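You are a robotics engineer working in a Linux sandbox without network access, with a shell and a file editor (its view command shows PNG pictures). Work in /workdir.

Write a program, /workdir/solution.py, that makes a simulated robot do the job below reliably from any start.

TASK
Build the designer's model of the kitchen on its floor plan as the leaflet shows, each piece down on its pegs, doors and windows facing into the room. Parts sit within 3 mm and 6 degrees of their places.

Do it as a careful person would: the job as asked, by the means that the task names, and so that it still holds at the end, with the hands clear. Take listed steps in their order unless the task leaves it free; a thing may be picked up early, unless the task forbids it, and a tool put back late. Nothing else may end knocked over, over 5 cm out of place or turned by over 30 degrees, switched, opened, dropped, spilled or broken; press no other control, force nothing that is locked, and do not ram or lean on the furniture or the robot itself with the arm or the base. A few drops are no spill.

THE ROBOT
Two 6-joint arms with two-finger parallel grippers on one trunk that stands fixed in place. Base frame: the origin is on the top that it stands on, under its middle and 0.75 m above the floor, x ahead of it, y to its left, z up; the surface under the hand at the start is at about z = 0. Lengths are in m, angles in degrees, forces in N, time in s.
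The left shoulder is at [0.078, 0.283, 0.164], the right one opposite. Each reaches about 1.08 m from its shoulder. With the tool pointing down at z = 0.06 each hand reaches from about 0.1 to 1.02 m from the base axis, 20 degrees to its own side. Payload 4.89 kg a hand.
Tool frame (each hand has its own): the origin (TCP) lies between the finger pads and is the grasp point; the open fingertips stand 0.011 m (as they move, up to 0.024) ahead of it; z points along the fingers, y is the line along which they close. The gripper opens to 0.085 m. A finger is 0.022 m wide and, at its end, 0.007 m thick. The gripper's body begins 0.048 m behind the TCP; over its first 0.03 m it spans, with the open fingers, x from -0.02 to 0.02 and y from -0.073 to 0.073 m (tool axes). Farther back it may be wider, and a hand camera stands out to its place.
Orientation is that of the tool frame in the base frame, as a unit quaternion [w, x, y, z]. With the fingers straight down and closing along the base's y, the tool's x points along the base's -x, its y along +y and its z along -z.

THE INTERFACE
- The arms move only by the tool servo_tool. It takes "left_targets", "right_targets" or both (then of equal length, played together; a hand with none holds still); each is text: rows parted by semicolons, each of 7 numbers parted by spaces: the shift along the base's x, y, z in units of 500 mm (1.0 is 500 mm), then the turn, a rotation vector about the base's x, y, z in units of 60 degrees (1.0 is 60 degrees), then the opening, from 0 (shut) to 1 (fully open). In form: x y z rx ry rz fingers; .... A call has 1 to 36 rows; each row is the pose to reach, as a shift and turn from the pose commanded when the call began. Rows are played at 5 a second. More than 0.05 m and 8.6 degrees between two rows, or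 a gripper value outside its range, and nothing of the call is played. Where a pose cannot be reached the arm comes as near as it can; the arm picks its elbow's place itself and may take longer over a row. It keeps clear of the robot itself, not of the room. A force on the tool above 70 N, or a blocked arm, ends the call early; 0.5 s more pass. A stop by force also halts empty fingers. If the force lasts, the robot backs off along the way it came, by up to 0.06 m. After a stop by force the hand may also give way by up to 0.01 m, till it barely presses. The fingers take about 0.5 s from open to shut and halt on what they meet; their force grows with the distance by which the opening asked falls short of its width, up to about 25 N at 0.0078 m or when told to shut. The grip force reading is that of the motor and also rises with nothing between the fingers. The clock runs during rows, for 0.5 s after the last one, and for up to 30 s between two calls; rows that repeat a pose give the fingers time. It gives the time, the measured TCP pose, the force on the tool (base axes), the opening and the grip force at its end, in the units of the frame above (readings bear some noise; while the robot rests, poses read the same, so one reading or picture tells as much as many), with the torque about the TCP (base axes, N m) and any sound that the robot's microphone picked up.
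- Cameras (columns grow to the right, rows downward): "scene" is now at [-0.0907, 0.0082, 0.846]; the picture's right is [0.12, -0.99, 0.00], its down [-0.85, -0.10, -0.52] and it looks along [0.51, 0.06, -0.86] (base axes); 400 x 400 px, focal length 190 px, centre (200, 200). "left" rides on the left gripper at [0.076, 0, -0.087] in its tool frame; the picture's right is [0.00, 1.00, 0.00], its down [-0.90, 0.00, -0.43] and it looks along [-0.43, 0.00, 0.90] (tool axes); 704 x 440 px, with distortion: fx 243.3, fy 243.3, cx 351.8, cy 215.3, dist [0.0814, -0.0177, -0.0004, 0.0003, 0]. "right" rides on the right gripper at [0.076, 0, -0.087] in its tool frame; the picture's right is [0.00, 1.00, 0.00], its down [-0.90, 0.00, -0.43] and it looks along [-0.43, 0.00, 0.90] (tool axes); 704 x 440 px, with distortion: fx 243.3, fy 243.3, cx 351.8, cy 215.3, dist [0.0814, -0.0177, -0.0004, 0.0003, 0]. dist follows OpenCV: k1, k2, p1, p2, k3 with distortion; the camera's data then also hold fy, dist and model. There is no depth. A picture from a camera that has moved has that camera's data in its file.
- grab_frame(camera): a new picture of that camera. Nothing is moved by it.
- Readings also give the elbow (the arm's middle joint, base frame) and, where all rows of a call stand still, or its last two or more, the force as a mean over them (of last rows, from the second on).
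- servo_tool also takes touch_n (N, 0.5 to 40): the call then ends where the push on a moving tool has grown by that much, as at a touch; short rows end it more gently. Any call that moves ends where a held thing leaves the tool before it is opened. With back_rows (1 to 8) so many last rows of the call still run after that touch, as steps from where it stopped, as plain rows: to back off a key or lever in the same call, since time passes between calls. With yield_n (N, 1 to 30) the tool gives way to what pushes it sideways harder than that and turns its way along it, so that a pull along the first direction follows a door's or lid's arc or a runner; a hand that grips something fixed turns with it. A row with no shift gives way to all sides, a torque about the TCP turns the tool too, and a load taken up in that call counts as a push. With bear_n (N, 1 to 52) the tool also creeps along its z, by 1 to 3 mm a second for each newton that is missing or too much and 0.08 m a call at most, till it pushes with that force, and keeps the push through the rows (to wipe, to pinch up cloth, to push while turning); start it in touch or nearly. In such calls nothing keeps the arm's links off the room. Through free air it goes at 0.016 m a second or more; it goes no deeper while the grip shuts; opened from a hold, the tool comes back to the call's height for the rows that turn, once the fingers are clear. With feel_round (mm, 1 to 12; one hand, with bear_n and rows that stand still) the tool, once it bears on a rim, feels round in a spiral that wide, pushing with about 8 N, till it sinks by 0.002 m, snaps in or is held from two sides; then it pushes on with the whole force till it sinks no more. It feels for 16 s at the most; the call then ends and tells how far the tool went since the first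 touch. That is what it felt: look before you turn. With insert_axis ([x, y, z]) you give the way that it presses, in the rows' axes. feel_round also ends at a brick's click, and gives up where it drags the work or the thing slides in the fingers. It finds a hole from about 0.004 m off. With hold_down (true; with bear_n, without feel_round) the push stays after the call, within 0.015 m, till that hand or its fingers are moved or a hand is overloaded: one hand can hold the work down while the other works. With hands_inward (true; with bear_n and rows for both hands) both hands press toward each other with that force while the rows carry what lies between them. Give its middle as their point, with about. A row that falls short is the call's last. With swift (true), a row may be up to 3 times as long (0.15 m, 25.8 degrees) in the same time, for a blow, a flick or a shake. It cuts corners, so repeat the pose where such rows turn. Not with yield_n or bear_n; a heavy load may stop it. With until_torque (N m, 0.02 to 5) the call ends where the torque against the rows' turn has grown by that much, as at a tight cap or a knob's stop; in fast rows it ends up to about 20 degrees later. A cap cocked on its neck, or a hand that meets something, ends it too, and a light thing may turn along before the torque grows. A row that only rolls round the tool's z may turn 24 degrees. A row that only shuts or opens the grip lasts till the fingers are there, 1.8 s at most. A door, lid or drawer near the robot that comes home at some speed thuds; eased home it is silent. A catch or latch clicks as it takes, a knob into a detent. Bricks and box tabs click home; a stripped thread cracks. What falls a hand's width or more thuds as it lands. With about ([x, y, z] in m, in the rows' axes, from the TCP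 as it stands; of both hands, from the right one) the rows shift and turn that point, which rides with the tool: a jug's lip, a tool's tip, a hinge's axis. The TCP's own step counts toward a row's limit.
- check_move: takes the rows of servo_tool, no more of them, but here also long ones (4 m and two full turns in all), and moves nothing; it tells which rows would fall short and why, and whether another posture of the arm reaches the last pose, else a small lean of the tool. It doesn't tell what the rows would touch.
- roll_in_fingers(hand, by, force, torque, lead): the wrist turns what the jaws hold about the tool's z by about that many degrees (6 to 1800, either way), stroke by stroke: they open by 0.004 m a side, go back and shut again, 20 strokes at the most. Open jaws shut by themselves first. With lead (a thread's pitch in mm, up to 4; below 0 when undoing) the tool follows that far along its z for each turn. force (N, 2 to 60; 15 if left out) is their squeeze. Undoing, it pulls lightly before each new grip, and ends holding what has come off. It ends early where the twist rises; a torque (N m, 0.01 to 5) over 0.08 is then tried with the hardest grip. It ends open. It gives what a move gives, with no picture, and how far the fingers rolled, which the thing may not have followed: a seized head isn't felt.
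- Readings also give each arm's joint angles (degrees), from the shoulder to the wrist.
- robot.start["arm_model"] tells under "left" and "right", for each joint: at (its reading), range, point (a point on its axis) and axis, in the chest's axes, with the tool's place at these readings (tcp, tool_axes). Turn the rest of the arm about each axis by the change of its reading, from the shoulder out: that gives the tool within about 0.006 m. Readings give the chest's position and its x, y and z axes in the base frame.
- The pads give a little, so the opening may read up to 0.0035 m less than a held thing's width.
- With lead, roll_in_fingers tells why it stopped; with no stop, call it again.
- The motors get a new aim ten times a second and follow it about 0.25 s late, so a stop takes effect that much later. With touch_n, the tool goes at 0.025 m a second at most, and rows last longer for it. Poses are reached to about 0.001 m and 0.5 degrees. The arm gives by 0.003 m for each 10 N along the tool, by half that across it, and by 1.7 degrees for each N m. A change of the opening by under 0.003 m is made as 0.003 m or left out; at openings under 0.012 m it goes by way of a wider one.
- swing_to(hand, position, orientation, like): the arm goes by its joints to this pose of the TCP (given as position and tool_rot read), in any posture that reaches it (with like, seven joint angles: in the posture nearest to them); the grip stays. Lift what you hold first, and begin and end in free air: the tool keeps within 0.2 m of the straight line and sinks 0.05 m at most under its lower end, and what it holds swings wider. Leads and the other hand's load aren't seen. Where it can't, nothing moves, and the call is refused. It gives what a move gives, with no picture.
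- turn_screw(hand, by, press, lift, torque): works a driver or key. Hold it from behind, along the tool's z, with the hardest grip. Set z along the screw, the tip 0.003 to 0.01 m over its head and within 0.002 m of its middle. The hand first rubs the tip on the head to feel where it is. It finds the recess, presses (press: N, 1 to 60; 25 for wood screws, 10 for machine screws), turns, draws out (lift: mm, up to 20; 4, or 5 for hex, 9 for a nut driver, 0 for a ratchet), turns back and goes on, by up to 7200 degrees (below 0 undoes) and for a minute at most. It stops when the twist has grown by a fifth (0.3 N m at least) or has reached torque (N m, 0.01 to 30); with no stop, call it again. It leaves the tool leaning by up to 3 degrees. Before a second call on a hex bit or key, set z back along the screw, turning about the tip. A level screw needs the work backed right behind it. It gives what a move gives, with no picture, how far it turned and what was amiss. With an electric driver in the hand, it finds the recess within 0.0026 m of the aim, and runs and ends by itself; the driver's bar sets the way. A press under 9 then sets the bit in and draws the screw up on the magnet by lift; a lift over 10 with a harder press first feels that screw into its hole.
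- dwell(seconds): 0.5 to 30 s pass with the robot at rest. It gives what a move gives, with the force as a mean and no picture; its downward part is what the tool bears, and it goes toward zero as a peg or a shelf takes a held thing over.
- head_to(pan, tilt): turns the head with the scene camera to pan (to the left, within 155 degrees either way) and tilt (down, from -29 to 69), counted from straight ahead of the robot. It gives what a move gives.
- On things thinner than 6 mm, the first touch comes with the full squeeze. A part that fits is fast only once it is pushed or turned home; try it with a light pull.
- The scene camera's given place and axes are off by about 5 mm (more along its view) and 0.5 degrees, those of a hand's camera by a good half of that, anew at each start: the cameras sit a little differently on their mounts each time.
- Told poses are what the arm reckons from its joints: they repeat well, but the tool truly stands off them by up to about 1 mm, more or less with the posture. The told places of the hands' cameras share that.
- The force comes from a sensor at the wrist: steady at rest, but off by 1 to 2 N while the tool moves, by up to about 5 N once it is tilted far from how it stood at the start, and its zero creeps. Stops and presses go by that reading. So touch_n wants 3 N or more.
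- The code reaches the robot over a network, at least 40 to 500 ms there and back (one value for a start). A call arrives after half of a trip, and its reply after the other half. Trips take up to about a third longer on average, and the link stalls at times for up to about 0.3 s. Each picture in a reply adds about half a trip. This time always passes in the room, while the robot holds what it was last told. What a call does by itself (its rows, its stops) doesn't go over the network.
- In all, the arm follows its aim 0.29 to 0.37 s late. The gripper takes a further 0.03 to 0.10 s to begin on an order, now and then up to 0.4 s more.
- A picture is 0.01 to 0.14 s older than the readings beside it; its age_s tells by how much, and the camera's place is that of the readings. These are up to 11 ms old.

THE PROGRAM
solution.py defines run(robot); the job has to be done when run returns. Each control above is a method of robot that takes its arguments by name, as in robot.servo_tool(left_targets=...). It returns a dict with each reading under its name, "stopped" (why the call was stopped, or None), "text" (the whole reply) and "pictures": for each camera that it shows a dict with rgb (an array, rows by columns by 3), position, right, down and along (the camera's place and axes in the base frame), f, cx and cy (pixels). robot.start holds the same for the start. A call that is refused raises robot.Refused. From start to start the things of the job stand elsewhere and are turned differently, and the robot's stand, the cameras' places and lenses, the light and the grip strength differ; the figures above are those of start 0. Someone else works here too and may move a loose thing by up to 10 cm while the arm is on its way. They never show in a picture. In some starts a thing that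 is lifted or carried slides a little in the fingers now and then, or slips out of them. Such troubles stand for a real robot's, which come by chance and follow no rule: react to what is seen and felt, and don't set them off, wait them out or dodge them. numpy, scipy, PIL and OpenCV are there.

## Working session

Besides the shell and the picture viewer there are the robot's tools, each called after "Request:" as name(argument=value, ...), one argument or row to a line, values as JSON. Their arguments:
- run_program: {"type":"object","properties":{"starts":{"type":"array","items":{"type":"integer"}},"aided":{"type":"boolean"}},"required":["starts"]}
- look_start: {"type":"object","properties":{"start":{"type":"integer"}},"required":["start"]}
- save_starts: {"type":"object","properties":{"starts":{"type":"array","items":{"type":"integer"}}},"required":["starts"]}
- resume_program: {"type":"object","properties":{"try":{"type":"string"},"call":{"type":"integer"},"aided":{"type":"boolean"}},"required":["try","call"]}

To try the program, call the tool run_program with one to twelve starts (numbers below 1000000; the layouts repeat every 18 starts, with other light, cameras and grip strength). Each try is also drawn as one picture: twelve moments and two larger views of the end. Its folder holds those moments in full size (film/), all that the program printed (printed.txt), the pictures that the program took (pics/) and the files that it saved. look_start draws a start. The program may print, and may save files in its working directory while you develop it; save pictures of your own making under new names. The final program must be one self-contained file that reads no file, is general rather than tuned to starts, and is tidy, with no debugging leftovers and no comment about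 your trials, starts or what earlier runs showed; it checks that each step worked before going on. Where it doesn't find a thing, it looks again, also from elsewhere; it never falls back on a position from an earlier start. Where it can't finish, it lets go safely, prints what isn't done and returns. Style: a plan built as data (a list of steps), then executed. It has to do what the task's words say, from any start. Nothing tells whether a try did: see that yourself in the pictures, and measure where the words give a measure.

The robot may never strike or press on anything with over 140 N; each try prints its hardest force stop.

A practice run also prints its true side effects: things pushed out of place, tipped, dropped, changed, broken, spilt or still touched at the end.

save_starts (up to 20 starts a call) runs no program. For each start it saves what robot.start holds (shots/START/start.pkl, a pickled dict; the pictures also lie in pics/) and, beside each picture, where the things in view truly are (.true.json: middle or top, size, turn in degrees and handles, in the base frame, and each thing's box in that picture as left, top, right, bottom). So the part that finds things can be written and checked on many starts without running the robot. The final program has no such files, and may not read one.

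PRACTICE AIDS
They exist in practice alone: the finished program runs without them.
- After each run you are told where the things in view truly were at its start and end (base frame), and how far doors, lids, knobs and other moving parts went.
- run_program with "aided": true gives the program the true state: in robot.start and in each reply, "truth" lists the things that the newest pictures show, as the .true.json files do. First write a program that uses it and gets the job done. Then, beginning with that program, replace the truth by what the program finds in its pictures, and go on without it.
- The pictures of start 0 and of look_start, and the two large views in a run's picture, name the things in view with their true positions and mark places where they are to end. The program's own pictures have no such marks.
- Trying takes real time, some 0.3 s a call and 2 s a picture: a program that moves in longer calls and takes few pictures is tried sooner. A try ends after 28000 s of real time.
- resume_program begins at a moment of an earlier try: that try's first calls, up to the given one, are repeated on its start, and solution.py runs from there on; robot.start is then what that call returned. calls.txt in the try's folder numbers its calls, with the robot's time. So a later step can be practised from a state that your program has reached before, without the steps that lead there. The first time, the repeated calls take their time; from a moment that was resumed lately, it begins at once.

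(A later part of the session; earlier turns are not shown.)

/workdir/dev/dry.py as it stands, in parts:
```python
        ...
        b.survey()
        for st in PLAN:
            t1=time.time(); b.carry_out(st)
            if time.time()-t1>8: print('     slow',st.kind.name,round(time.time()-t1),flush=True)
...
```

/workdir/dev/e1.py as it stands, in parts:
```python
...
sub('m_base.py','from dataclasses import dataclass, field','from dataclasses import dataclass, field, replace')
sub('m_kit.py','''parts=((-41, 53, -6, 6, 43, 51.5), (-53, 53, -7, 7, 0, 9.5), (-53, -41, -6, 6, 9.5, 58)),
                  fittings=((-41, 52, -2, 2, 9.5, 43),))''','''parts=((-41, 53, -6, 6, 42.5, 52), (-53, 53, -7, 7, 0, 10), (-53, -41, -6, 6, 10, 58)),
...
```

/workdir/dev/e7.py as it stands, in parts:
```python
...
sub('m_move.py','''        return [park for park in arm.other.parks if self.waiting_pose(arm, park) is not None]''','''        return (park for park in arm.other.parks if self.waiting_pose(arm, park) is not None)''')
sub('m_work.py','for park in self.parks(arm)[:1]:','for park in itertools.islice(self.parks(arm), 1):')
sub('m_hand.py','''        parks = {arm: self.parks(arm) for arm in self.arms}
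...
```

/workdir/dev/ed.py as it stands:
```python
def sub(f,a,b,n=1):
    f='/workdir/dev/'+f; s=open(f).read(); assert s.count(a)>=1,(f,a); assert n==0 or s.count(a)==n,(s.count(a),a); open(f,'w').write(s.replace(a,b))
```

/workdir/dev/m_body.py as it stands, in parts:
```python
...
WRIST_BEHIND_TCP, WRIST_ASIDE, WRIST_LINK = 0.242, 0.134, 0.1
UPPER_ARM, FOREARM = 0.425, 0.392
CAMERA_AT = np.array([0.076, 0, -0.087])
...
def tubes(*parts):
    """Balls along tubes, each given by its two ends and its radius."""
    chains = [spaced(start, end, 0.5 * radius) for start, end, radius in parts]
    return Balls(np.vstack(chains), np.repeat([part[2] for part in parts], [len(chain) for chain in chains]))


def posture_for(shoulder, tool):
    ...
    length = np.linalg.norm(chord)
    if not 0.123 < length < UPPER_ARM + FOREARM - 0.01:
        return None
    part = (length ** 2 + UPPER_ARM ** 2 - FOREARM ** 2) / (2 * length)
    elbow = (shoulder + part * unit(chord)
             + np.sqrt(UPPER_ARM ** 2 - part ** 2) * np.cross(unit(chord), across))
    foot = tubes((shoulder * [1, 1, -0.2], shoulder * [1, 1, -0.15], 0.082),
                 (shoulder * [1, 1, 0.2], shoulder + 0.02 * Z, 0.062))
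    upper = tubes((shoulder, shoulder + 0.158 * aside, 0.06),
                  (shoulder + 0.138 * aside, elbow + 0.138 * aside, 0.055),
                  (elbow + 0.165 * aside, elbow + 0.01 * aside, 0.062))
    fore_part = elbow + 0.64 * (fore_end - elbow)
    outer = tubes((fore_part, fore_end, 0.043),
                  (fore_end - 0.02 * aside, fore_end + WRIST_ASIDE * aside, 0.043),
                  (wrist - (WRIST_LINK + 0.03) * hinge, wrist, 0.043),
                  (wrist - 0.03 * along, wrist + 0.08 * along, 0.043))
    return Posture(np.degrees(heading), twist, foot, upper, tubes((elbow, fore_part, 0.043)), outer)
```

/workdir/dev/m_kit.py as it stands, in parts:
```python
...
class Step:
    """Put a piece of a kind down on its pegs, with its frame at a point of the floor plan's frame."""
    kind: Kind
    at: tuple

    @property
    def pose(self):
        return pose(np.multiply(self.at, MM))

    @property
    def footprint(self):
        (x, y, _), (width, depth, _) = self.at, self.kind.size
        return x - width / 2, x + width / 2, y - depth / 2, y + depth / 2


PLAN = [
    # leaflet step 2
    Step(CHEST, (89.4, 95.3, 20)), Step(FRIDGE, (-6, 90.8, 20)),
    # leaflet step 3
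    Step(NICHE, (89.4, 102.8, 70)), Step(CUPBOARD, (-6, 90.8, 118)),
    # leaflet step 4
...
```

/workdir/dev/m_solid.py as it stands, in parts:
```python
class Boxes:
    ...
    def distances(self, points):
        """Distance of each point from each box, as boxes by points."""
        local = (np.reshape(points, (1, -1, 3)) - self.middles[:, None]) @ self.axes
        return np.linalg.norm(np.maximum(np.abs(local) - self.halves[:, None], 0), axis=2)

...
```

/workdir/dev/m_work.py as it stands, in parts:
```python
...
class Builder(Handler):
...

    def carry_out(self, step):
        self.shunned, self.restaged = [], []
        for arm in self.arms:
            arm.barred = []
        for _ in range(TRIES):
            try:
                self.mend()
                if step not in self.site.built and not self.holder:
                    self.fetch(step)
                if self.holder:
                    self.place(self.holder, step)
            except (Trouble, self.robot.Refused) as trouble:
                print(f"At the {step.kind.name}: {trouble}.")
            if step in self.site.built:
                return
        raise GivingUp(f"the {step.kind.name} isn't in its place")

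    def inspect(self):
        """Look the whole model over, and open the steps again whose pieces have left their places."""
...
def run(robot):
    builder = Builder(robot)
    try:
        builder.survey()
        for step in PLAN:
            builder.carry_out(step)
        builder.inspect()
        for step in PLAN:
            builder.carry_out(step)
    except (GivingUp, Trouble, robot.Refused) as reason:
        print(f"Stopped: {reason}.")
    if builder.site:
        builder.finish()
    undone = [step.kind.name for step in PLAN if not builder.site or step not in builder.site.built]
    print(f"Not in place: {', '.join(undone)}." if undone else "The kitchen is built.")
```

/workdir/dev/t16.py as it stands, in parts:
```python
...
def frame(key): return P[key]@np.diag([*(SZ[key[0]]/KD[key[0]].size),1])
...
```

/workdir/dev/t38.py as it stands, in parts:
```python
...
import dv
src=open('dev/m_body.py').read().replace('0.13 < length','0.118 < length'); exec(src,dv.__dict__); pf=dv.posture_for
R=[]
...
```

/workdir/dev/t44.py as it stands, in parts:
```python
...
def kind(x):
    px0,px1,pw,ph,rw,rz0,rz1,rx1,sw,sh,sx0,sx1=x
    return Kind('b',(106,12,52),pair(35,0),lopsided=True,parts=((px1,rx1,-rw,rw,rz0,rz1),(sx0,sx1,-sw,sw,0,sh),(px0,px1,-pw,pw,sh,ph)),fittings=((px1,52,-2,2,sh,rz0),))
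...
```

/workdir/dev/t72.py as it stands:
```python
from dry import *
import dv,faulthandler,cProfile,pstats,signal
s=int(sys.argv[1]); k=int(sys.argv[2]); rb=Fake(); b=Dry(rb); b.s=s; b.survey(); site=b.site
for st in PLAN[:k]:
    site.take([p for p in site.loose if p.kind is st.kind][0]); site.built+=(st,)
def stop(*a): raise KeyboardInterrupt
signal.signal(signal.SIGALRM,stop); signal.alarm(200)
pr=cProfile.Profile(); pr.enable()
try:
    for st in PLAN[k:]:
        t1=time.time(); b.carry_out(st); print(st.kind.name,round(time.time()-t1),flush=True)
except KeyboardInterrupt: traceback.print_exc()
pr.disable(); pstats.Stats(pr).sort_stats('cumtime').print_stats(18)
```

```bash
cd /workdir/dev; python - <<'E'
from ed import sub
import re
sub('m_body.py','tubes((shoulder, shoulder + 0.158 * aside, 0.06),','tubes((shoulder, shoulder + 0.155 * aside, 0.06),')
s=open('m_kit.py').read(); a=s.index('PLAN = [')
out=[]; n=0
for line in s[a:].split('\n')[1:]:
    m=re.match(r'\s*# leaflet step (\d+)',line)
    if m: n=int(m.group(1)); continue
    for k,at in re.findall(r'Step\((\w+), (\([^)]*\))\)',line): out.append(f'    Step({n}, {k}, {at}),\n')
s=s[:a]+'PLAN = [\n'+''.join(out)+']\n'
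s=s.replace('''with its frame at a point of the floor plan's frame."""
    kind: Kind''','''with its frame at a point of the floor plan's frame."""
    number: int              # the leaflet's; steps of one number may come in any order
    kind: Kind''')
open('m_kit.py','w').write(s)
sub('m_work.py','''    def carry_out(self, step):''','''    def ordered(self, plan):
        """The steps in the leaflet's order; of one number, those last whose pieces will stand in a shoulder's sweep."""
        def hinders(step):
            solid = step.kind.solid.at(self.site.floor @ step.pose)
            return solid.distances([arm.shoulder for arm in self.arms]).min() < SHOULDER_SWEEP

        return sorted(plan, key=lambda step: (step.number, hinders(step)))

    def carry_out(self, step):''')
sub('m_work.py','''        for step in PLAN:
            builder.carry_out(step)
        builder.inspect()
        for step in PLAN:
''','''        steps = builder.ordered(PLAN)
        for step in steps:
            builder.carry_out(step)
        builder.inspect()
        for step in steps:
''')
sub('m_body.py','UPPER_ARM, FOREARM = 0.425, 0.392','UPPER_ARM, FOREARM, SHOULDER_SWEEP = 0.425, 0.392, 0.23')
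sub('dry.py','        for st in PLAN:\n','        for st in b.ordered(PLAN):\n')
sub('t72.py','for st in PLAN[k:]:','for st in b.ordered(PLAN)[k:]:')
E
tail -24 m_kit.py; cd ..; python dev/t72.py 11 18 2>&1 | cut -c1-140 | head -8
```

```text
PLAN = [
    Step(2, CHEST, (89.4, 95.3, 20)),
    Step(2, FRIDGE, (-6, 90.8, 20)),
    Step(3, NICHE, (89.4, 102.8, 70)),
    Step(3, CUPBOARD, (-6, 90.8, 118)),
    Step(4, PANTRY, (35, 95.3, 20)),
    Step(4, CHINA, (89.4, 100.8, 97)),
    Step(4, PANTRY, (143.9, 95.3, 20)),
    Step(5, CROWN, (89.4, 95.3, 145)),
    Step(6, KNEE_WALL, (104.6, -109, 20)),
    Step(6, ISLAND_BASE, (-32.8, -55.2, 20)),
    Step(6, SINK_UNIT, (-140.6, -51.2, 20)),
    Step(7, BALUSTRADE, (104.6, -109, 78)),
    Step(7, ISLAND_TOP, (-32.8, -55.2, 63)),
    Step(7, COUNTER, (-140.6, -51.2, 61)),
    Step(8, BIN, (-139.8, 61.8, 20)),
    Step(8, MICROWAVE, (-142.6, -3.2, 71)),
    Step(9, ARCH, (-113.3, 119, 20)),
    Step(9, HUTCH_WALL, (59.3, 119, 20)),
    Step(10, PATIO_WALL, (165.1, -6, 20)),
    Step(10, WINDOW_WALL, (-165.1, -6, 20)),
]
window wall 5
patio door wall 6
         12505400 function calls (12497842 primitive calls) in 10.984 seconds

   Ordered by: cumulative time
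   List reduced from 318 to 18 due to restriction <18>

   ncalls  tottime  percall  cumtime  percall filename:lineno(function)
```

```bash
cd /workdir && cat dev/build.sh && ls dev && dev/build.sh x_log.py && wc -l solution.py && python -c "import ast;ast.parse(open('solution.py').read())" && ls runs | tail -20
```

```text
#!/bin/bash
# usage: build.sh [extra files]; concatenates the modules into solution.py
cd /workdir/dev
cat $(for m in base solid body view kit floor face detect arm plan grip site move find hand work; do [ -f m_$m.py ] && echo m_$m.py; done) "$@" > ../solution.py
python -c "import ast;ast.parse(open('/workdir/solution.py').read())"
P0.pkl
build.sh
cal.pkl
cand0.pkl
cand1.pkl
cand10.pkl
cand11.pkl
cand12.pkl
cand13.pkl
cand14.pkl
cand15.pkl
cand16.pkl
cand17.pkl
cand2.pkl
cand3.pkl
cand4.pkl
cand5.pkl
cand6.pkl
cand7.pkl
cand8.pkl
cand9.pkl
det0.pkl
det1.pkl
det10.pkl
det11.pkl
det12.pkl
det13.pkl
det14.pkl
det15.pkl
det16.pkl
det17.pkl
det2.pkl
det3.pkl
det4.pkl
det5.pkl
det6.pkl
det7.pkl
det8.pkl
det9.pkl
dry.py
dryall.sh
dv.py
e1.py
e2.py
e3.py
e4.py
e5.py
e6.py
e7.py
ed.py
ex1.py
ex2.py
ex3.py
found0.pkl
found1.pkl
found10.pkl
found11.pkl
found12.pkl
found13.pkl
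found14.pkl
found15.pkl
found16.pkl
found17.pkl
found2.pkl
found3.pkl
found4.pkl
found5.pkl
found6.pkl
found7.pkl
found8.pkl
found9.pkl
m_arm.py
m_base.py
m_body.py
m_detect.py
m_face.py
m_find.py
m_floor.py
m_grip.py
m_hand.py
m_kit.py
m_move.py
m_plan.py
m_site.py
m_solid.py
m_view.py
m_work.py
mlib.py
mounts.pkl
old
rp.py
show.sh
t1.py
t10.py
t11.py
t12.py
t13.py
t14.py
t15.py
t16.py
t17.py
t18.py
t2.py
t20.py
t21.py
t22.py
t23.py
t24.py
t25.py
t26.py
t27.py
t28.py
t29.py
t3.py
t30.py
t31.py
t32.py
t33.py
t34.py
t35.py
t36.py
t37.py
t38.py
t39.py
t4.py
t40.py
t41.py
t42.py
t43.py
t44.py
t45.py
t46.py
t47.py
t48.py
t49.py
t5.py
t50.py
t51.py
t52.py
t53.py
t54.py
t55.py
t56.py
t57.py
t58.py
t59.py
t6.py
t60.py
t61.py
t62.py
t63.py
t64.py
t65.py
t66.py
t67.py
t68.py
t69.py
t7.py
t70.py
t71.py
t72.py
t73.py
t74.py
t8.py
t9.py
util.py
x_cal.py
x_close.py
x_known.py
x_log.py
x_peg.py
x_peg2.py
x_post.py
x_survey.py
2433 solution.py
008_start13
008_start14
008_start15
008_start16
008_start17
008_start9
009_start0
010_start0
012_start0
013_start0
014_start0
014_start10
015_start4
016_start4
017_start0
017_start1
017_start11
017_start12
017_start2
017_start5
```

```bash
cd /workdir/dev && cat m_base.py m_kit.py m_work.py
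```

```text
import contextlib
import functools
import heapq
import itertools
from dataclasses import dataclass, field, replace

import cv2
import numpy as np
from scipy import ndimage
from scipy.spatial.transform import Rotation

# ----------------------------------------------------------------------------
# Geometry.  A pose is a 4 x 4 matrix; lengths are in m and angles in degrees.
# ----------------------------------------------------------------------------

MM = 0.001
X, Y, Z = np.eye(3)


def turn(rotvec):
    return Rotation.from_rotvec(np.radians(rotvec)).as_matrix()


def rotvec_of(matrix):
    return np.degrees(Rotation.from_matrix(matrix[:3, :3]).as_rotvec())


def pose(position=(0, 0, 0), axes=np.eye(3)):
    result = np.eye(4)
    result[:3, :3], result[:3, 3] = axes, position
    return result


def flat_pose(x, y, z, yaw):
    return pose((x, y, z), turn(yaw * Z))


def inv(frame):
    return pose(-frame[:3, :3].T @ frame[:3, 3], frame[:3, :3].T)


def apply(frame, points):
    return np.asarray(points) @ frame[:3, :3].T + frame[:3, 3]


def shifted(frame, shift):
    return pose(frame[:3, 3] + shift, frame[:3, :3])


def yaw_of(frame):
    return np.degrees(np.arctan2(frame[1, 0], frame[0, 0]))


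def wrap(angle):
    return (angle + 180) % 360 - 180


def unit(vectors):
    return vectors / np.maximum(np.linalg.norm(vectors, axis=-1, keepdims=True), 1e-12)


def spaced(start, end, step):
    """Points from start to end, at most a step apart."""
    way = np.subtract(end, start)
    count = max(int(np.ceil(np.sqrt(way @ way) / step)), 1)
    return start + np.arange(count + 1)[:, None] / count * way


# ----------------------------------------------------------------------------
# The kit and the plan, in mm.  The floor plan's frame lies under the plate's middle, with x to the
# right and y to the back wall; a piece's frame lies under its middle and, once built, has those axes.
# ----------------------------------------------------------------------------

PLATE_SPAN, PLATE_TOP, SHEET_INSET, PEG = (-178, 178, -131, 131), 20, 0.85, 6
NEAR, RIGHT, LEFT = (0, -1, 0), (1, 0, 0), (-1, 0, 0)


def pair(x, y, about=(0, 0)):
    return (about[0] - x, about[1] - y), (about[0] + x, about[1] + y)


def peg_boxes(places, height):
    return Boxes.spanning(*[(x - 2, x + 2, y - 2, y + 2, height, height + PEG) for x, y in places])


def spots(columns, rows, width, height):
    """Marks of one size on a face, as seen from outside: to the right of its middle line, and up."""
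    return tuple((x, y, width, height) for x in columns for y in rows)


@dataclass(frozen=True, eq=False)
class Kind:
    """A kind of piece."""
    name: str
    size: tuple
    holes: tuple
    pegs: tuple = ()
    front: tuple = None      # the side with doors or windows
    marks: tuple = ()        # the dark knobs, seams and panes on that side
    parts: tuple = ()        # its blocks, if it is more than one plain block
    fittings: tuple = ()     # what else stands out from it
    lopsided: bool = False   # it has no front, but its pegs or blocks tell one end from the other
    speckled: bool = None    # whether it is, where that alone tells it from another kind
    round: bool = False
    racked: bool = False     # it comes standing on a peg strip

    def half(self):
        return np.multiply(self.size, MM / 2)

    def middle(self):
        return self.half * Z

    def hole_points(self):
        return np.array([(x, y, 0) for x, y in self.holes]) * MM

    def blocks(self):
        x, y, z = self.size
        return Boxes.spanning(*(self.parts or [(-x / 2, x / 2, -y / 2, y / 2, 0, z)]))

    def solid(self):
        return self.blocks + peg_boxes(self.pegs, self.size[2]) + Boxes.spanning(*self.fittings)

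    def outline(self):
        if self.round:
            return Outline.of_drum(self.half[0], (self.size[2] - 1) * MM)
        return Outline.of_blocks(self.blocks, self.solid)

    @property
    def free_turns(self):
        """The turns about its upright axis that leave it the same."""
        return range(0, 360, 30) if self.round else (0,) if self.front or self.lopsided else (0, 180)


CHEST = Kind("drawer chest", (79, 33, 50), pair(25, 0), pair(25, 0, (0, 7.5)), NEAR,
             spots((-19.7, 19.7), (12, 26.3, 40.6), 8, 2))
FRIDGE = Kind("fridge", (50, 42, 98), pair(14, 0), pair(14, 0), NEAR, ((-14, 60.5, 10, 16), (-4, 51, 1, 94)))
NICHE = Kind("beadboard niche", (79, 18, 27), pair(25, 0), pair(25, 0), NEAR,
             spots(range(-36, 37, 4), (13.5,), 0.5, 27))
CUPBOARD = Kind("fridge cupboard", (50, 42, 32), pair(14, 0), (), NEAR, spots((-4, 4), (5.7,), 2, 2) + ((0, 16, 0.3, 30),))
PANTRY = Kind("pantry", (27, 33, 125), pair(0, 8), ((0, 0),), NEAR, spots((0,), (43.5, 55.5), 2, 2))
CHINA = Kind("china cupboard", (79, 22, 47), pair(25, 0, (0, 2)), (), NEAR,
             spots((-29.6, -9.9, 9.9, 29.6), (23.5,), 13.5, 40))
CROWN = Kind("crown molding", (136, 33, 12), pair(54.5, 0), speckled=False)
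KNEE_WALL = Kind("knee wall", (106, 20, 58), pair(35, 0), pair(35, 0))
ISLAND_BASE = Kind("island base", (48, 118, 43), pair(0, 40), pair(0, 40), RIGHT,
                   spots((-38.7, 0, 38.7), (36.6,), 6.5, 2) + spots((-38.7, 0, 38.7), (27.5,), 2, 2))
SINK_UNIT = Kind("sink unit", (32, 133, 41), pair(0, 45), pair(0, 45), RIGHT,
                 spots((-49.8, -16.6, 16.6, 49.8), (34.8,), 6, 2) + spots((-49.8, -16.6, 16.6, 49.8), (25.7,), 2, 2))
BALUSTRADE = Kind("balustrade", (106, 12, 52), pair(35, 0), lopsided=True,
                  parts=((-41, 53, -6, 6, 42.5, 52), (-53, 53, -7, 7, 0, 10), (-53, -41, -6, 6, 10, 58)),
                  fittings=((-41, 52, -2, 2, 10, 42.5),))
ISLAND_TOP = Kind("island top", (55, 126, 10), pair(0, 40))
COUNTER = Kind("sink counter", (34, 135, 10), pair(0, 45), pair(0, 7, (-2, 48)), lopsided=True, speckled=True,
               fittings=((-15, -1, -2, 2, 10, 24),))
BIN = Kind("pedal bin", (16, 16, 23), ((0, 0),), round=True)
MICROWAVE = Kind("microwave", (20, 28, 17), pair(0, 7), (), RIGHT,
                 spots((-13.2, 6, 13.2), (8.5,), 1.6, 17) + spots((0,), (1, 16), 28, 2))
ARCH = Kind("arch", (116, 12, 140), pair(48, 0), racked=True,
            parts=((-58, 58, -6, 6, 113, 140), (-58, -38, -6, 6, 0, 113), (38, 58, -6, 6, 0, 113)),
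            fittings=((-38, 38, -5.5, 5.5, 100, 113),))
HUTCH_WALL = Kind("hutch wall", (224, 12, 140), pair(85, 0), racked=True)
PATIO_WALL = Kind("patio door wall", (12, 236, 125), pair(0, 90), (), LEFT, spots((-27, 27), (56.5,), 50, 99), racked=True)
WINDOW_WALL = Kind("window wall", (12, 236, 110), pair(0, 90), (), RIGHT, spots((-75.5, -45.5, -15.5), (80,), 26, 32),
                   racked=True)


@dataclass(frozen=True, eq=False)
class Step:
    """Put a piece of a kind down on its pegs, with its frame at a point of the floor plan's frame."""
    number: int              # the leaflet's; steps of one number may come in any order
    kind: Kind
    at: tuple

    @property
    def pose(self):
        return pose(np.multiply(self.at, MM))

    @property
    def footprint(self):
        (x, y, _), (width, depth, _) = self.at, self.kind.size
        return x - width / 2, x + width / 2, y - depth / 2, y + depth / 2


PLAN = [
    Step(2, CHEST, (89.4, 95.3, 20)),
    Step(2, FRIDGE, (-6, 90.8, 20)),
    Step(3, NICHE, (89.4, 102.8, 70)),
    Step(3, CUPBOARD, (-6, 90.8, 118)),
    Step(4, PANTRY, (35, 95.3, 20)),
    Step(4, CHINA, (89.4, 100.8, 97)),
    Step(4, PANTRY, (143.9, 95.3, 20)),
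    Step(5, CROWN, (89.4, 95.3, 145)),
    Step(6, KNEE_WALL, (104.6, -109, 20)),
    Step(6, ISLAND_BASE, (-32.8, -55.2, 20)),
    Step(6, SINK_UNIT, (-140.6, -51.2, 20)),
    Step(7, BALUSTRADE, (104.6, -109, 78)),
    Step(7, ISLAND_TOP, (-32.8, -55.2, 63)),
    Step(7, COUNTER, (-140.6, -51.2, 61)),
    Step(8, BIN, (-139.8, 61.8, 20)),
    Step(8, MICROWAVE, (-142.6, -3.2, 71)),
    Step(9, ARCH, (-113.3, 119, 20)),
    Step(9, HUTCH_WALL, (59.3, 119, 20)),
    Step(10, PATIO_WALL, (165.1, -6, 20)),
    Step(10, WINDOW_WALL, (-165.1, -6, 20)),
]


# ----------------------------------------------------------------------------
# Carrying out the plan
# ----------------------------------------------------------------------------

TRIES, POOR_GRIP = 9, -0.2


class Builder(Handler):
    def mend(self):
        """After a trouble: note what has dropped, empty the hands, lift them clear and find what has moved."""
        site = self.site
        for arm in self.arms:
            if arm.dropped:
                piece = Piece(arm.load.piece.kind, arm.tool @ arm.load.hold, tumbled=True)
                arm.load = None
                site.lose(piece)
            self.rise(arm)
        for arm in self.arms:
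            if arm.load and not arm.load.piece.kind.racked:
                self.make_way(arm, arm.load.transfer.park)
                self.put_aside(arm)
        if site.floor_lost and not self.holder:
            site.find_floor(self.look_over(patch_round(site.floor[:3, 3], 0.15, 0.02), 3))
        if site.lost and not self.holder:
            self.find_pieces()

    @property
    def holder(self):
        return next((arm for arm in self.arms if arm.load), None)

    def fetch(self, step):
        """Take the piece for a step, or do the next thing that has to come before that."""
        site, kind = self.site, step.kind
        if kind not in [piece.kind for piece in site.loose] or not all(piece.sure for piece in site.loose):
            self.find_pieces()
        pieces = [piece for piece in site.loose if piece.kind is kind or site.on_plate(piece.middle)]
        if not any(piece.kind is kind for piece in pieces):
            raise Trouble(f"the {kind.name} can't be found")
        piece = min(pieces, key=lambda piece: (piece.kind is kind, np.linalg.norm(piece.middle - site.floor[:3, 3])))
        self.face(piece)
        transfer = None
        if piece.kind is kind and piece.up[2] > 0:
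            goals = [site.floor @ step.pose @ flat_pose(0, 0, 0, yaw) for yaw in kind.free_turns]
            transfer = self.plan(piece, grips_for(kind, tuple(Z)), goals, site.floor[:3, 3])
        if transfer and (kind.racked or piece in self.restaged
                         or piece.faced and transfer.grip.merit(kind, (piece.pose, transfer.goal)) > POOR_GRIP):
            self.pick(piece, transfer)
        elif self.restage(piece):
            self.restaged.append(piece)
        elif transfer:
            self.pick(piece, transfer)
        else:
            self.shunned = []
            site.doubt(piece)
            raise Trouble(f"the {piece.kind.name} can't be taken")

    def stands(self, step, views):
        """Whether views, and more of them if need be, show a step's piece down on its pegs."""
        site, kind, views = self.site, step.kind, list(views)
        others = model_outline(tuple(done for done in site.built if done is not step)).solid.at(site.floor)
        place = site.floor @ step.pose
        for looks_left in 2, 1, 0:
            fit = fit_pose(kind.outline, views, place, np.repeat([2 * MM, 1.5], 3), (5, 3, 2, 1.5), others, kind.middle)
            if fit.merit > FAINT_SHARE and is_seated(kind, fit.pose, place):
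                return True
            if looks_left:
                points, normals = face_points(kind, place, (X, Y, Z, -X, -Y))
                views.append(self.look_at(points, normals, NEAR_LOOKS, views, others + site.leaflet))
                site.register(views[-1], Boxes(), False)
        return False

    def undo(self, step):
        """Count a step as open again, and its piece as lost."""
        site = self.site
        site.built = tuple(done for done in site.built if done is not step)
        site.lose(Piece(step.kind, site.floor @ step.pose @ pose(PEG * MM * Z), tumbled=True))

    def place(self, arm, step):
        """Seat the load, let go of it and see that it stays."""
        site = self.site
        self.seat(arm, step)
        self.let_go(arm)
        site.built += (step,)
        self.rise(arm)
        view = arm.look()
        site.register(view, Boxes(), True)
        if not self.stands(step, [view]):
            self.undo(step)
            raise Trouble(f"the {step.kind.name} isn't down on its pegs")

    def ordered(self, plan):
        """The steps in the leaflet's order; of one number, those last whose pieces will stand in a shoulder's sweep."""
        def hinders(step):
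            solid = step.kind.solid.at(self.site.floor @ step.pose)
            return solid.distances([arm.shoulder for arm in self.arms]).min() < SHOULDER_SWEEP

        return sorted(plan, key=lambda step: (step.number, hinders(step)))

    def carry_out(self, step):
        self.shunned, self.restaged = [], []
        for arm in self.arms:
            arm.barred = []
        for _ in range(TRIES):
            try:
                self.mend()
                if step not in self.site.built and not self.holder:
                    self.fetch(step)
                if self.holder:
                    self.place(self.holder, step)
            except (Trouble, self.robot.Refused) as trouble:
                print(f"At the {step.kind.name}: {trouble}.")
            if step in self.site.built:
                return
        raise GivingUp(f"the {step.kind.name} isn't in its place")

    def inspect(self):
        """Look the whole model over, and open the steps again whose pieces have left their places."""
        site = self.site
        views = self.look_over(patch_round(site.floor[:3, 3], 0.12, 0.06), 3)
        for view in views:
            site.register(view, Boxes(), view is views[0])
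        for step in site.built:
            if not step.kind.pegs and not self.stands(step, views):
                self.undo(step)

    def finish(self):
        """Put down what a hand still holds, and take both hands away."""
        for arm in self.arms:
            with contextlib.suppress(Trouble, self.robot.Refused):
                if arm.load and not arm.dropped:
                    self.put_aside(arm)
            with contextlib.suppress(Trouble, self.robot.Refused):
                if arm.load and not arm.dropped:
                    arm.play(arm.between(arm.aim, shifted(arm.aim, -arm.aim[2, 3] * Z), 3 * MM, 1), touch_n=3)
            with contextlib.suppress(Trouble, self.robot.Refused):
                if arm.load:
                    self.let_go(arm)
                self.rise(arm)
        for arm in self.arms:
            with contextlib.suppress(Trouble, self.robot.Refused):
                for park in itertools.islice(self.parks(arm), 1):
                    self.make_way(arm, park)


def run(robot):
    builder = Builder(robot)
    try:
        builder.survey()
        steps = builder.ordered(PLAN)
        for step in steps:
            builder.carry_out(step)
        builder.inspect()
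        for step in steps:
            builder.carry_out(step)
    except (GivingUp, Trouble, robot.Refused) as reason:
        print(f"Stopped: {reason}.")
    if builder.site:
        builder.finish()
    undone = [step.kind.name for step in PLAN if not builder.site or step not in builder.site.built]
    print(f"Not in place: {', '.join(undone)}." if undone else "The kitchen is built.")
```

```bash
cd /workdir/dev && cat m_hand.py m_find.py
```

```text
# ----------------------------------------------------------------------------
# Taking pieces and putting them down
# ----------------------------------------------------------------------------

FIRST_LIFT, OVER_PEGS, HOME = np.array([12, 8, -1.2]) * MM
FEELING_HEIGHTS, BLOCKED = np.array([4.6, 3.6, 2.5]) * MM, 3.3
# Where the pushes aim beside the place, in mm; before each group the load is looked at anew from higher up.
NUDGES = (((0, 0), (0, 0), (1.1, 0), (-1.1, 0), (0, 1.1), (0, -1.1)),
          ((0, 0), (1.2, 1.2), (-1.2, -1.2), (1.2, -1.2), (-1.2, 1.2)),
          ((0, 0), (2.4, 0), (-2.4, 0), (0, 2.4), (0, -2.4)))


@dataclass(eq=False)
class Load:
    """A piece in a hand."""
    piece: Piece
    transfer: Transfer
    hold: np.ndarray         # the piece's pose in the tool's frame

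    @property
    def across(self):
        """The axis of the piece along which the fingers close."""
        return np.eye(3)[np.abs(self.hold[1, :3]).argmax()]

    def fit(self, views, tool, others):
        """Fit the piece as it was held, unless the views show it clearly better slid or tipped in the fingers."""
        grip, loose = self.transfer.grip, np.r_[1 - self.across, self.across] > 0
        change = pose(-grip.contact) @ grip.tool @ self.hold @ pose(grip.contact)

        def fit_from(slide, doubt, radii):
            slide = slide + loose * np.r_[change[:3, 3], rotvec_of(change)]
            start = nudged(tool @ inv(grip.tool) @ pose(grip.contact), slide) @ pose(-grip.contact)
            doubts = np.where(loose, doubt, np.repeat([0.7, 0.4], 3)) * np.repeat([MM, 1], 3)
            return fit_pose(self.piece.kind.outline, views, start, doubts, radii, others, grip.contact)

        held = fit_from(np.zeros(6), 1.5, (3, 2, 1.5, 1.5))
        if held.even_share > 0.87:
            return held
        slides = np.diag(np.repeat([5 * MM, 6], 3))[loose]
        slid = max((fit_from(slide, 4, (7, 4, 2.5, 1.5, 1.5)) for slide in (np.zeros(6), *slides, *-slides)),
                   key=lambda fit: fit.merit)
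        return slid if slid.merit > held.merit + 0.16 / len(views) else held


def is_seated(kind, frame, place):
    """Whether a piece at a pose has its holes down over the pegs of a place."""
    misses = apply(frame, kind.hole_points) - apply(place, kind.hole_points)
    return np.linalg.norm(misses[:, :2], axis=1).max() < 4 * MM and np.abs(misses[:, 2]).max() < 3.3 * MM


class Handler(Finder):
    def __init__(self, robot):
        super().__init__(robot)
        self.shunned = []        # the arms and tool poses of grips that have failed
        self.restaged = []       # the pieces that have been moved to a better place

    def plan(self, piece, grips, goals, focus):
        """The best transfer of a piece to one of the goals for which the arms find their ways, or None."""
        things, shunned = self.site.things(piece), list(self.shunned)

        @functools.lru_cache(maxsize=None)
        def may_park(arm, number):
            return self.waiting_pose(arm, arm.other.parks[number]) is not None

        for transfer in itertools.islice(transfers(piece, grips, goals, self.arms, may_park, things, focus, shunned), 12):
            arm, grip, tool = transfer.arm, transfer.grip, transfer.tool_at(piece)
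            laden = Room(arm, things, transfer.park, piece.kind.solid.at(inv(grip.tool)), grip.width)
            if (self.gets_to(arm, self.room(arm).above(tool), transfer.park)
                    and laden.way(shifted(tool, FIRST_LIFT * Z), laden.above(transfer.goal @ grip.tool)) is not None):
                return transfer
            shunned.append((arm, tool))
        return None

    def approach(self, piece, transfer):
        """Bring the open hand over a piece, and see on the way that it is still there."""
        arm, site = transfer.arm, self.site
        self.make_way(arm, transfer.park)
        arm.opening, room = transfer.opening, self.room(arm)
        hover = room.above(transfer.tool_at(piece))
        high = shifted(hover, (SAFE_HEIGHT - hover[2, 3]) * Z)
        if high[2, 3] > hover[2, 3] + 0.03 and room.passable(hover, high):
            self.go(arm, high)
            site.note(arm.look())
            arm.move(self.room(arm).above(transfer.tool_at(piece)))
        else:
            self.go(arm, hover)
        site.note(arm.look())
        arm.line_up(transfer.tool_at(piece), 0.2)

    def pick(self, piece, transfer):
        self.approach(piece, transfer)
        arm, grip, site, tool = transfer.arm, transfer.grip, self.site, transfer.tool_at(piece)
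        try:
            if not hand_fits(tool, (grip.width, transfer.opening), site.things(piece)) or arm.falls_short(tool):
                raise Trouble(f"the fingers don't get to the {piece.kind.name}")
            arm.creep(tool, 0.025)
            arm.set_opening(0)
            if not -4.5 * MM < arm.width - grip.width < 2 * MM:
                site.phantoms += [replace(piece)] if arm.width < 2 * MM else []
                arm.set_opening(transfer.opening)
                raise Trouble(f"the grip on the {piece.kind.name} is amiss")
        except Trouble:
            self.shunned.append((arm, tool))
            site.doubt(piece)
            raise
        site.take(piece)
        arm.load = Load(piece, transfer, inv(grip.tool))
        arm.move(shifted(arm.aim, FIRST_LIFT * Z), 0.1)

    def station(self, arm, goal):
        """A tool pose that holds the load near its goal, yet well clear of all things."""
        room, tool = self.room(arm), goal @ inv(arm.load.hold)
        asides = sorted(itertools.product((0, -9 * MM, 9 * MM), repeat=2), key=np.linalg.norm)
        for rise, (x, y) in itertools.product(np.arange(16 * MM, 0.2, 4 * MM), asides):
            trial = shifted(tool, self.site.floor[:3, :3] @ (x, y, rise))
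            if room.clear(trial, 4 * MM, 9 * MM):
                return trial
        raise Trouble(f"there is no room for the {arm.load.piece.kind.name}")

    def watch(self, arm, goal, earlier):
        """Bring the other hand's camera to where it sees the load broadside, away from the eyes of earlier looks.

        Returns whether it got there.
        """
        other, load, home = arm.other, arm.load, goal @ inv(arm.load.hold)
        points, normals = face_points(load.piece.kind, shifted(goal, OVER_PEGS * Z), (load.across, -load.across))
        rooms = [self.room(other, tool) for tool in (home, shifted(arm.aim, 0.04 * Z))]
        distances = np.array([0.13, 0.17, 0.22, 0.28]) + load.piece.kind.half.max() / 2
        vantages = self.room(other).vantages(points, normals, self.site.sights() + arm.body(home)[0], distances, earlier, squareness=3)
        for tool in itertools.islice((tool for tool in vantages if all(room.clear(tool) for room in rooms)), 12):
            if self.way(other, tool) is not None:
                self.go(other, tool)
                earlier.append(apply(tool, CAMERA_AT))
                return True
        return False

    def sight_load(self, arm, watched):
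        """Where the load is beside the model, by its hand's camera and, if watched, by the other's."""
        load, site, views = arm.load, self.site, [arm.look()]
        tool = site.register(views[0], arm.cargo.at(arm.tool), True) @ arm.tool
        if watched:
            views.append(arm.other.look())
            site.register(views[-1], arm.cargo.at(arm.tool), False)
        fit = load.fit(views, tool, site.sights())
        if fit.count and fit.share < 0.4:
            raise Trouble(f"the {load.piece.kind.name} doesn't show in the hand")
        load.hold = inv(tool) @ fit.pose
        return fit.pose

    def push(self, arm, home):
        """Push the load down over its pegs, feeling the way; returns False if it stands on them."""
        free = arm.force[2]
        for height in *FEELING_HEIGHTS, HOME:
            end = shifted(home, height * Z)
            if arm.play(arm.between(arm.aim, end, MM, 1) + [end] * 2):
                raise Trouble(f"the {arm.side} arm was stopped over the pegs")
            if height > HOME and arm.force[2] - free > BLOCKED:
                return False
        return True

    def seat(self, arm, step):
        """Bring the load over its pegs and push it down on them."""
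        site, kind, watched, eyes = self.site, step.kind, False, []
        place = step.pose @ flat_pose(0, 0, 0, 30 * round(yaw_of(inv(site.floor) @ arm.load.transfer.goal) / 30))

        def home(nudge=(0, 0)):
            seen = self.sight_load(arm, watched)
            return site.floor @ pose(np.r_[nudge, 0] * MM) @ place @ inv(seen) @ arm.tool

        for nudges in NUDGES:
            self.rise(arm)
            self.go(arm, self.station(arm, site.floor @ place))
            watched = self.watch(arm, site.floor @ place, eyes) or watched
            over = shifted(home(), OVER_PEGS * Z)
            arm.line_up(over, 0.1)
            if arm.play(arm.between(arm.aim, over, 3 * MM, 1) + [over], touch_n=TOUCH):
                continue
            for nudge in nudges:
                end = home(nudge)
                arm.line_up(end, 0.05)
                if self.push(arm, end) and is_seated(kind, self.sight_load(arm, watched), site.floor @ place):
                    return
                arm.move(shifted(end, (OVER_PEGS + MM) * Z), 0.1)
        raise Trouble(f"the {kind.name} doesn't go on its pegs")

    def let_go(self, arm):
        load, arm.load = arm.load, None
        arm.set_opening(load.transfer.release)

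    def set_down(self, arm, goal):
        """Put the load down on the bare table."""
        piece = arm.load.piece
        self.go(arm, self.station(arm, goal))
        arm.load.hold = inv(arm.tool) @ arm.load.fit([arm.look()], arm.tool, self.site.sights()).pose
        tool = goal @ inv(arm.load.hold)
        arm.line_up(tool, 0.2)
        arm.play(arm.between(arm.aim, shifted(tool, -6 * MM * Z), 1.5 * MM, 1), touch_n=3)
        self.let_go(arm)
        piece.pose, piece.level, piece.faced = goal, True, piece.faced and not piece.tumbled
        self.site.doubt(piece)
        self.rise(arm)

    def put_aside(self, arm):
        """Put the load down on a bare place, with the same side up."""
        load, site = arm.load, self.site
        self.rise(arm)
        held = Piece(load.piece.kind, arm.tool @ load.hold)
        widths, room = (arm.width, load.transfer.release), self.room(arm)
        for goal in site.resting_places(held, held.attitude):
            tool = shifted(goal @ inv(load.hold), 6 * MM * Z)
            if hand_fits(tool, widths, room.things) and room.reaches(tool) and self.way(arm, room.above(tool)) is not None:
                return self.set_down(arm, goal)
        raise Trouble(f"there is no place to put the {held.kind.name}")

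    def restage(self, piece):
        """Move a piece to a bare place and, if it lies, tip it toward upright; returns whether that could be done."""
        grips = grips_for(piece.kind, tuple(piece.up))
        if piece.up[2] > 0:
            options = [(np.eye(3), grips), (np.eye(3), corner_grips(piece.kind))]
        else:
            options = [(attitude, grips) for attitude in tips_toward_upright(piece)]
        for attitude, grips in options:
            goals = self.site.resting_places(piece, attitude)
            transfer = goals and self.plan(piece, grips, goals, goals[0][:3, 3])
            if transfer:
                self.pick(piece, transfer)
                self.set_down(transfer.arm, transfer.goal)
                return True
        return False


# ----------------------------------------------------------------------------
# Looking
# ----------------------------------------------------------------------------

NEAR_LOOKS, WIDE_LOOKS = (0.15, 0.19, 0.24, 0.3), (0.24, 0.3, 0.36)


class GivingUp(Exception):
    """The job can't be finished."""


def survey_poses(arm):
    """Poses from which an arm sees the plate at several yaws, and those for its side of the table."""
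    side = arm.inward
    over_plate = [tool_pose((0.34, 0, 0.28), 0, 10 * Y), tool_pose((0.33, -0.02 * side, 0.19), -90 * side),
                  tool_pose((0.33, 0.02 * side, 0.19), 90 * side), tool_pose((0.27, -0.03 * side, 0.24), 180)]
    along_side = []
    for x, yaw, lean, z in ((0.25, 90, 25, 0.27), (0.42, 90, 25, 0.28), (0.58, 90, 25, 0.31),
                            (0.54, 0, 25, 0.32), (0.45, -90, 0, 0.27), (0.25, -90, 0, 0.26)):
        y = 0.268 * x - 0.297 - WRIST_BEHIND_TCP * np.sin(np.radians(lean))
        along_side.append(tool_pose((x, side * y, z), side * yaw, -side * lean * X))
    return over_plate, along_side


def face_points(kind, frame, normals):
    """Points spread over some sides of a piece at a pose, with their normals."""
    spread = np.array(list(itertools.product((-0.9, 0, 0.9), repeat=2)))
    points = [kind.middle + normal * (kind.half + 0.5 * MM) + np.insert(part, np.abs(normal).argmax(), 0) * kind.half
              for normal in normals for part in spread]
    return apply(frame, points), np.repeat(normals, len(spread), axis=0) @ frame[:3, :3].T


def patch_round(spot, reach, height):
    """Points of a level square round a spot."""
    steps = np.linspace(-reach, reach, 5)
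    return spot * [1, 1, 0] + [(x, y, height) for x in steps for y in steps]


class Finder(Mover):
    def survey(self):
        """Find the plate, the leaflet and the pieces."""
        for arm in self.arms:
            arm.move(shifted(arm.aim, (0.33 - arm.aim[2, 3]) * Z))
        self.arms[1].move(tool_pose((0.5, 0.33, 0.33), 0))
        views = []
        for arm in self.arms:
            floor, own = self.study_plate(arm)
            for tool in survey_poses(arm)[1]:
                arm.move(tool)
                own.append(arm.look())
            better_floor, better_mount, share = calibrate(own, floor, arm.mount)
            if share > 0.6:
                floor, arm.mount = better_floor, better_mount
            for view in own:
                view.camera = nudged(view.told, arm.mount)
            views += own
        self.site = Site(floor, find_leaflet(views, floor), views)
        self.site.detect(TABLE_SPAN, False)

    def study_plate(self, arm):
        """Look at the plate from several yaws, which also tells how the arm's camera sits on its mount."""
        for shift in (0, 0, 0), (0.03, 0, 0.05), (-0.03, 0, 0.09):
            views = []
            for tool in survey_poses(arm)[0]:
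                arm.move(shifted(tool, shift))
                views.append(arm.look())
            floor, mount, share = calibrate(views, spot_plate(views), arm.mount)
            if share > 0.6:
                arm.mount = mount
                return floor, views
        raise GivingUp("the floor plan can't be found")

    def look_at(self, points, normals, distances, earlier, blockers):
        """A picture of points that face along normals, from a good place away from those of earlier ones."""
        site, eyes = self.site, [view.eye for view in earlier]
        arms = sorted(self.arms, key=lambda arm: np.linalg.norm(arm.shoulder - points.mean(0)), reverse=len(eyes) == 3)
        for arm in arms:
            for park in self.parks(arm):
                vantages = self.room(arm, park).vantages(points, normals, blockers, distances, eyes, site.headroom())
                for tool in itertools.islice(vantages, 5):
                    if self.gets_to(arm, tool, park):
                        self.make_way(arm, park)
                        self.go(arm, tool)
                        view = arm.look()
                        site.note(view)
                        return view
        raise Trouble("there is no place to look from")

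    def look_over(self, points, count):
        views = []
        for _ in range(count):
            views.append(self.look_at(points, Z, WIDE_LOOKS, views, self.site.sights()))
        return views

    def examine(self, piece):
        """Look closely at an unsure find, and keep or drop it."""
        site, views = self.site, []
        points, normals = face_points(piece.kind, piece.pose, (X, Y, Z, -X, -Y, -Z))
        while len(views) < 2 or len(views) < 3 and abs(piece.share - LEAST_SHARE) < 0.06:
            views.append(self.look_at(points, normals, NEAR_LOOKS, views, site.sights(piece)))
            if len(views) > 1:
                site.refit(piece, views)
        piece.sure = piece.share > LEAST_SHARE
        if not piece.sure:
            site.loose.remove(piece)
            site.phantoms.append(piece)

    def verify(self):
        for piece in itertools.islice(iter(self.site.next_unsure, None), len(PLAN)):
            self.examine(piece)

    def search(self, spot):
        """Look round a spot for the missing pieces, however they lie."""
        site, views = self.site, []
        while site.missing() and len(views) < 4:
            for _ in range(2):
                views.append(self.look_at(patch_round(spot, 0.09, 0.03), Z, WIDE_LOOKS, views, site.sights()))
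            site.detect(span_round(spot, 0.22), True)
            self.verify()

    def find_pieces(self):
        """Look till the places of all loose pieces are known: where they were last, then all over the table."""
        site, searched = self.site, []

        def search_at(spots):
            for spot in spots:
                if site.missing() and all(np.linalg.norm((spot - former)[:2]) > 0.15 for former in searched):
                    searched.append(spot)
                    self.search(spot)

        self.verify()
        search_at([piece.middle for piece in site.lost])
        if site.missing():
            site.detect(TABLE_SPAN, True)
            self.verify()
            search_at(site.blind_spots(self.arms))
        site.lost, site.doubtful, site.phantoms = [], [], []

    def face(self, piece):
        """Look at a piece till it is clear which way round it lies, or five looks have not told."""
        site, views = self.site, []
        while not piece.faced:
            face_piece(piece, site.views, site.sights(piece))
            if piece.faced or len(views) == 5:
                return
            points, normals = [], []
            for frame, face in itertools.product(lookalikes(piece), telling_faces(piece)):
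                marked = face.points[face.pattern > 0.2]
                marked = marked[np.linspace(0, len(marked) - 1, 12).astype(int)] + MM * face.normal
                points += list(apply(frame, marked))
                normals += [frame[:3, :3] @ face.normal] * len(marked)
            views.append(self.look_at(np.array(points), np.array(normals), NEAR_LOOKS[:3], views, site.sights()))
```

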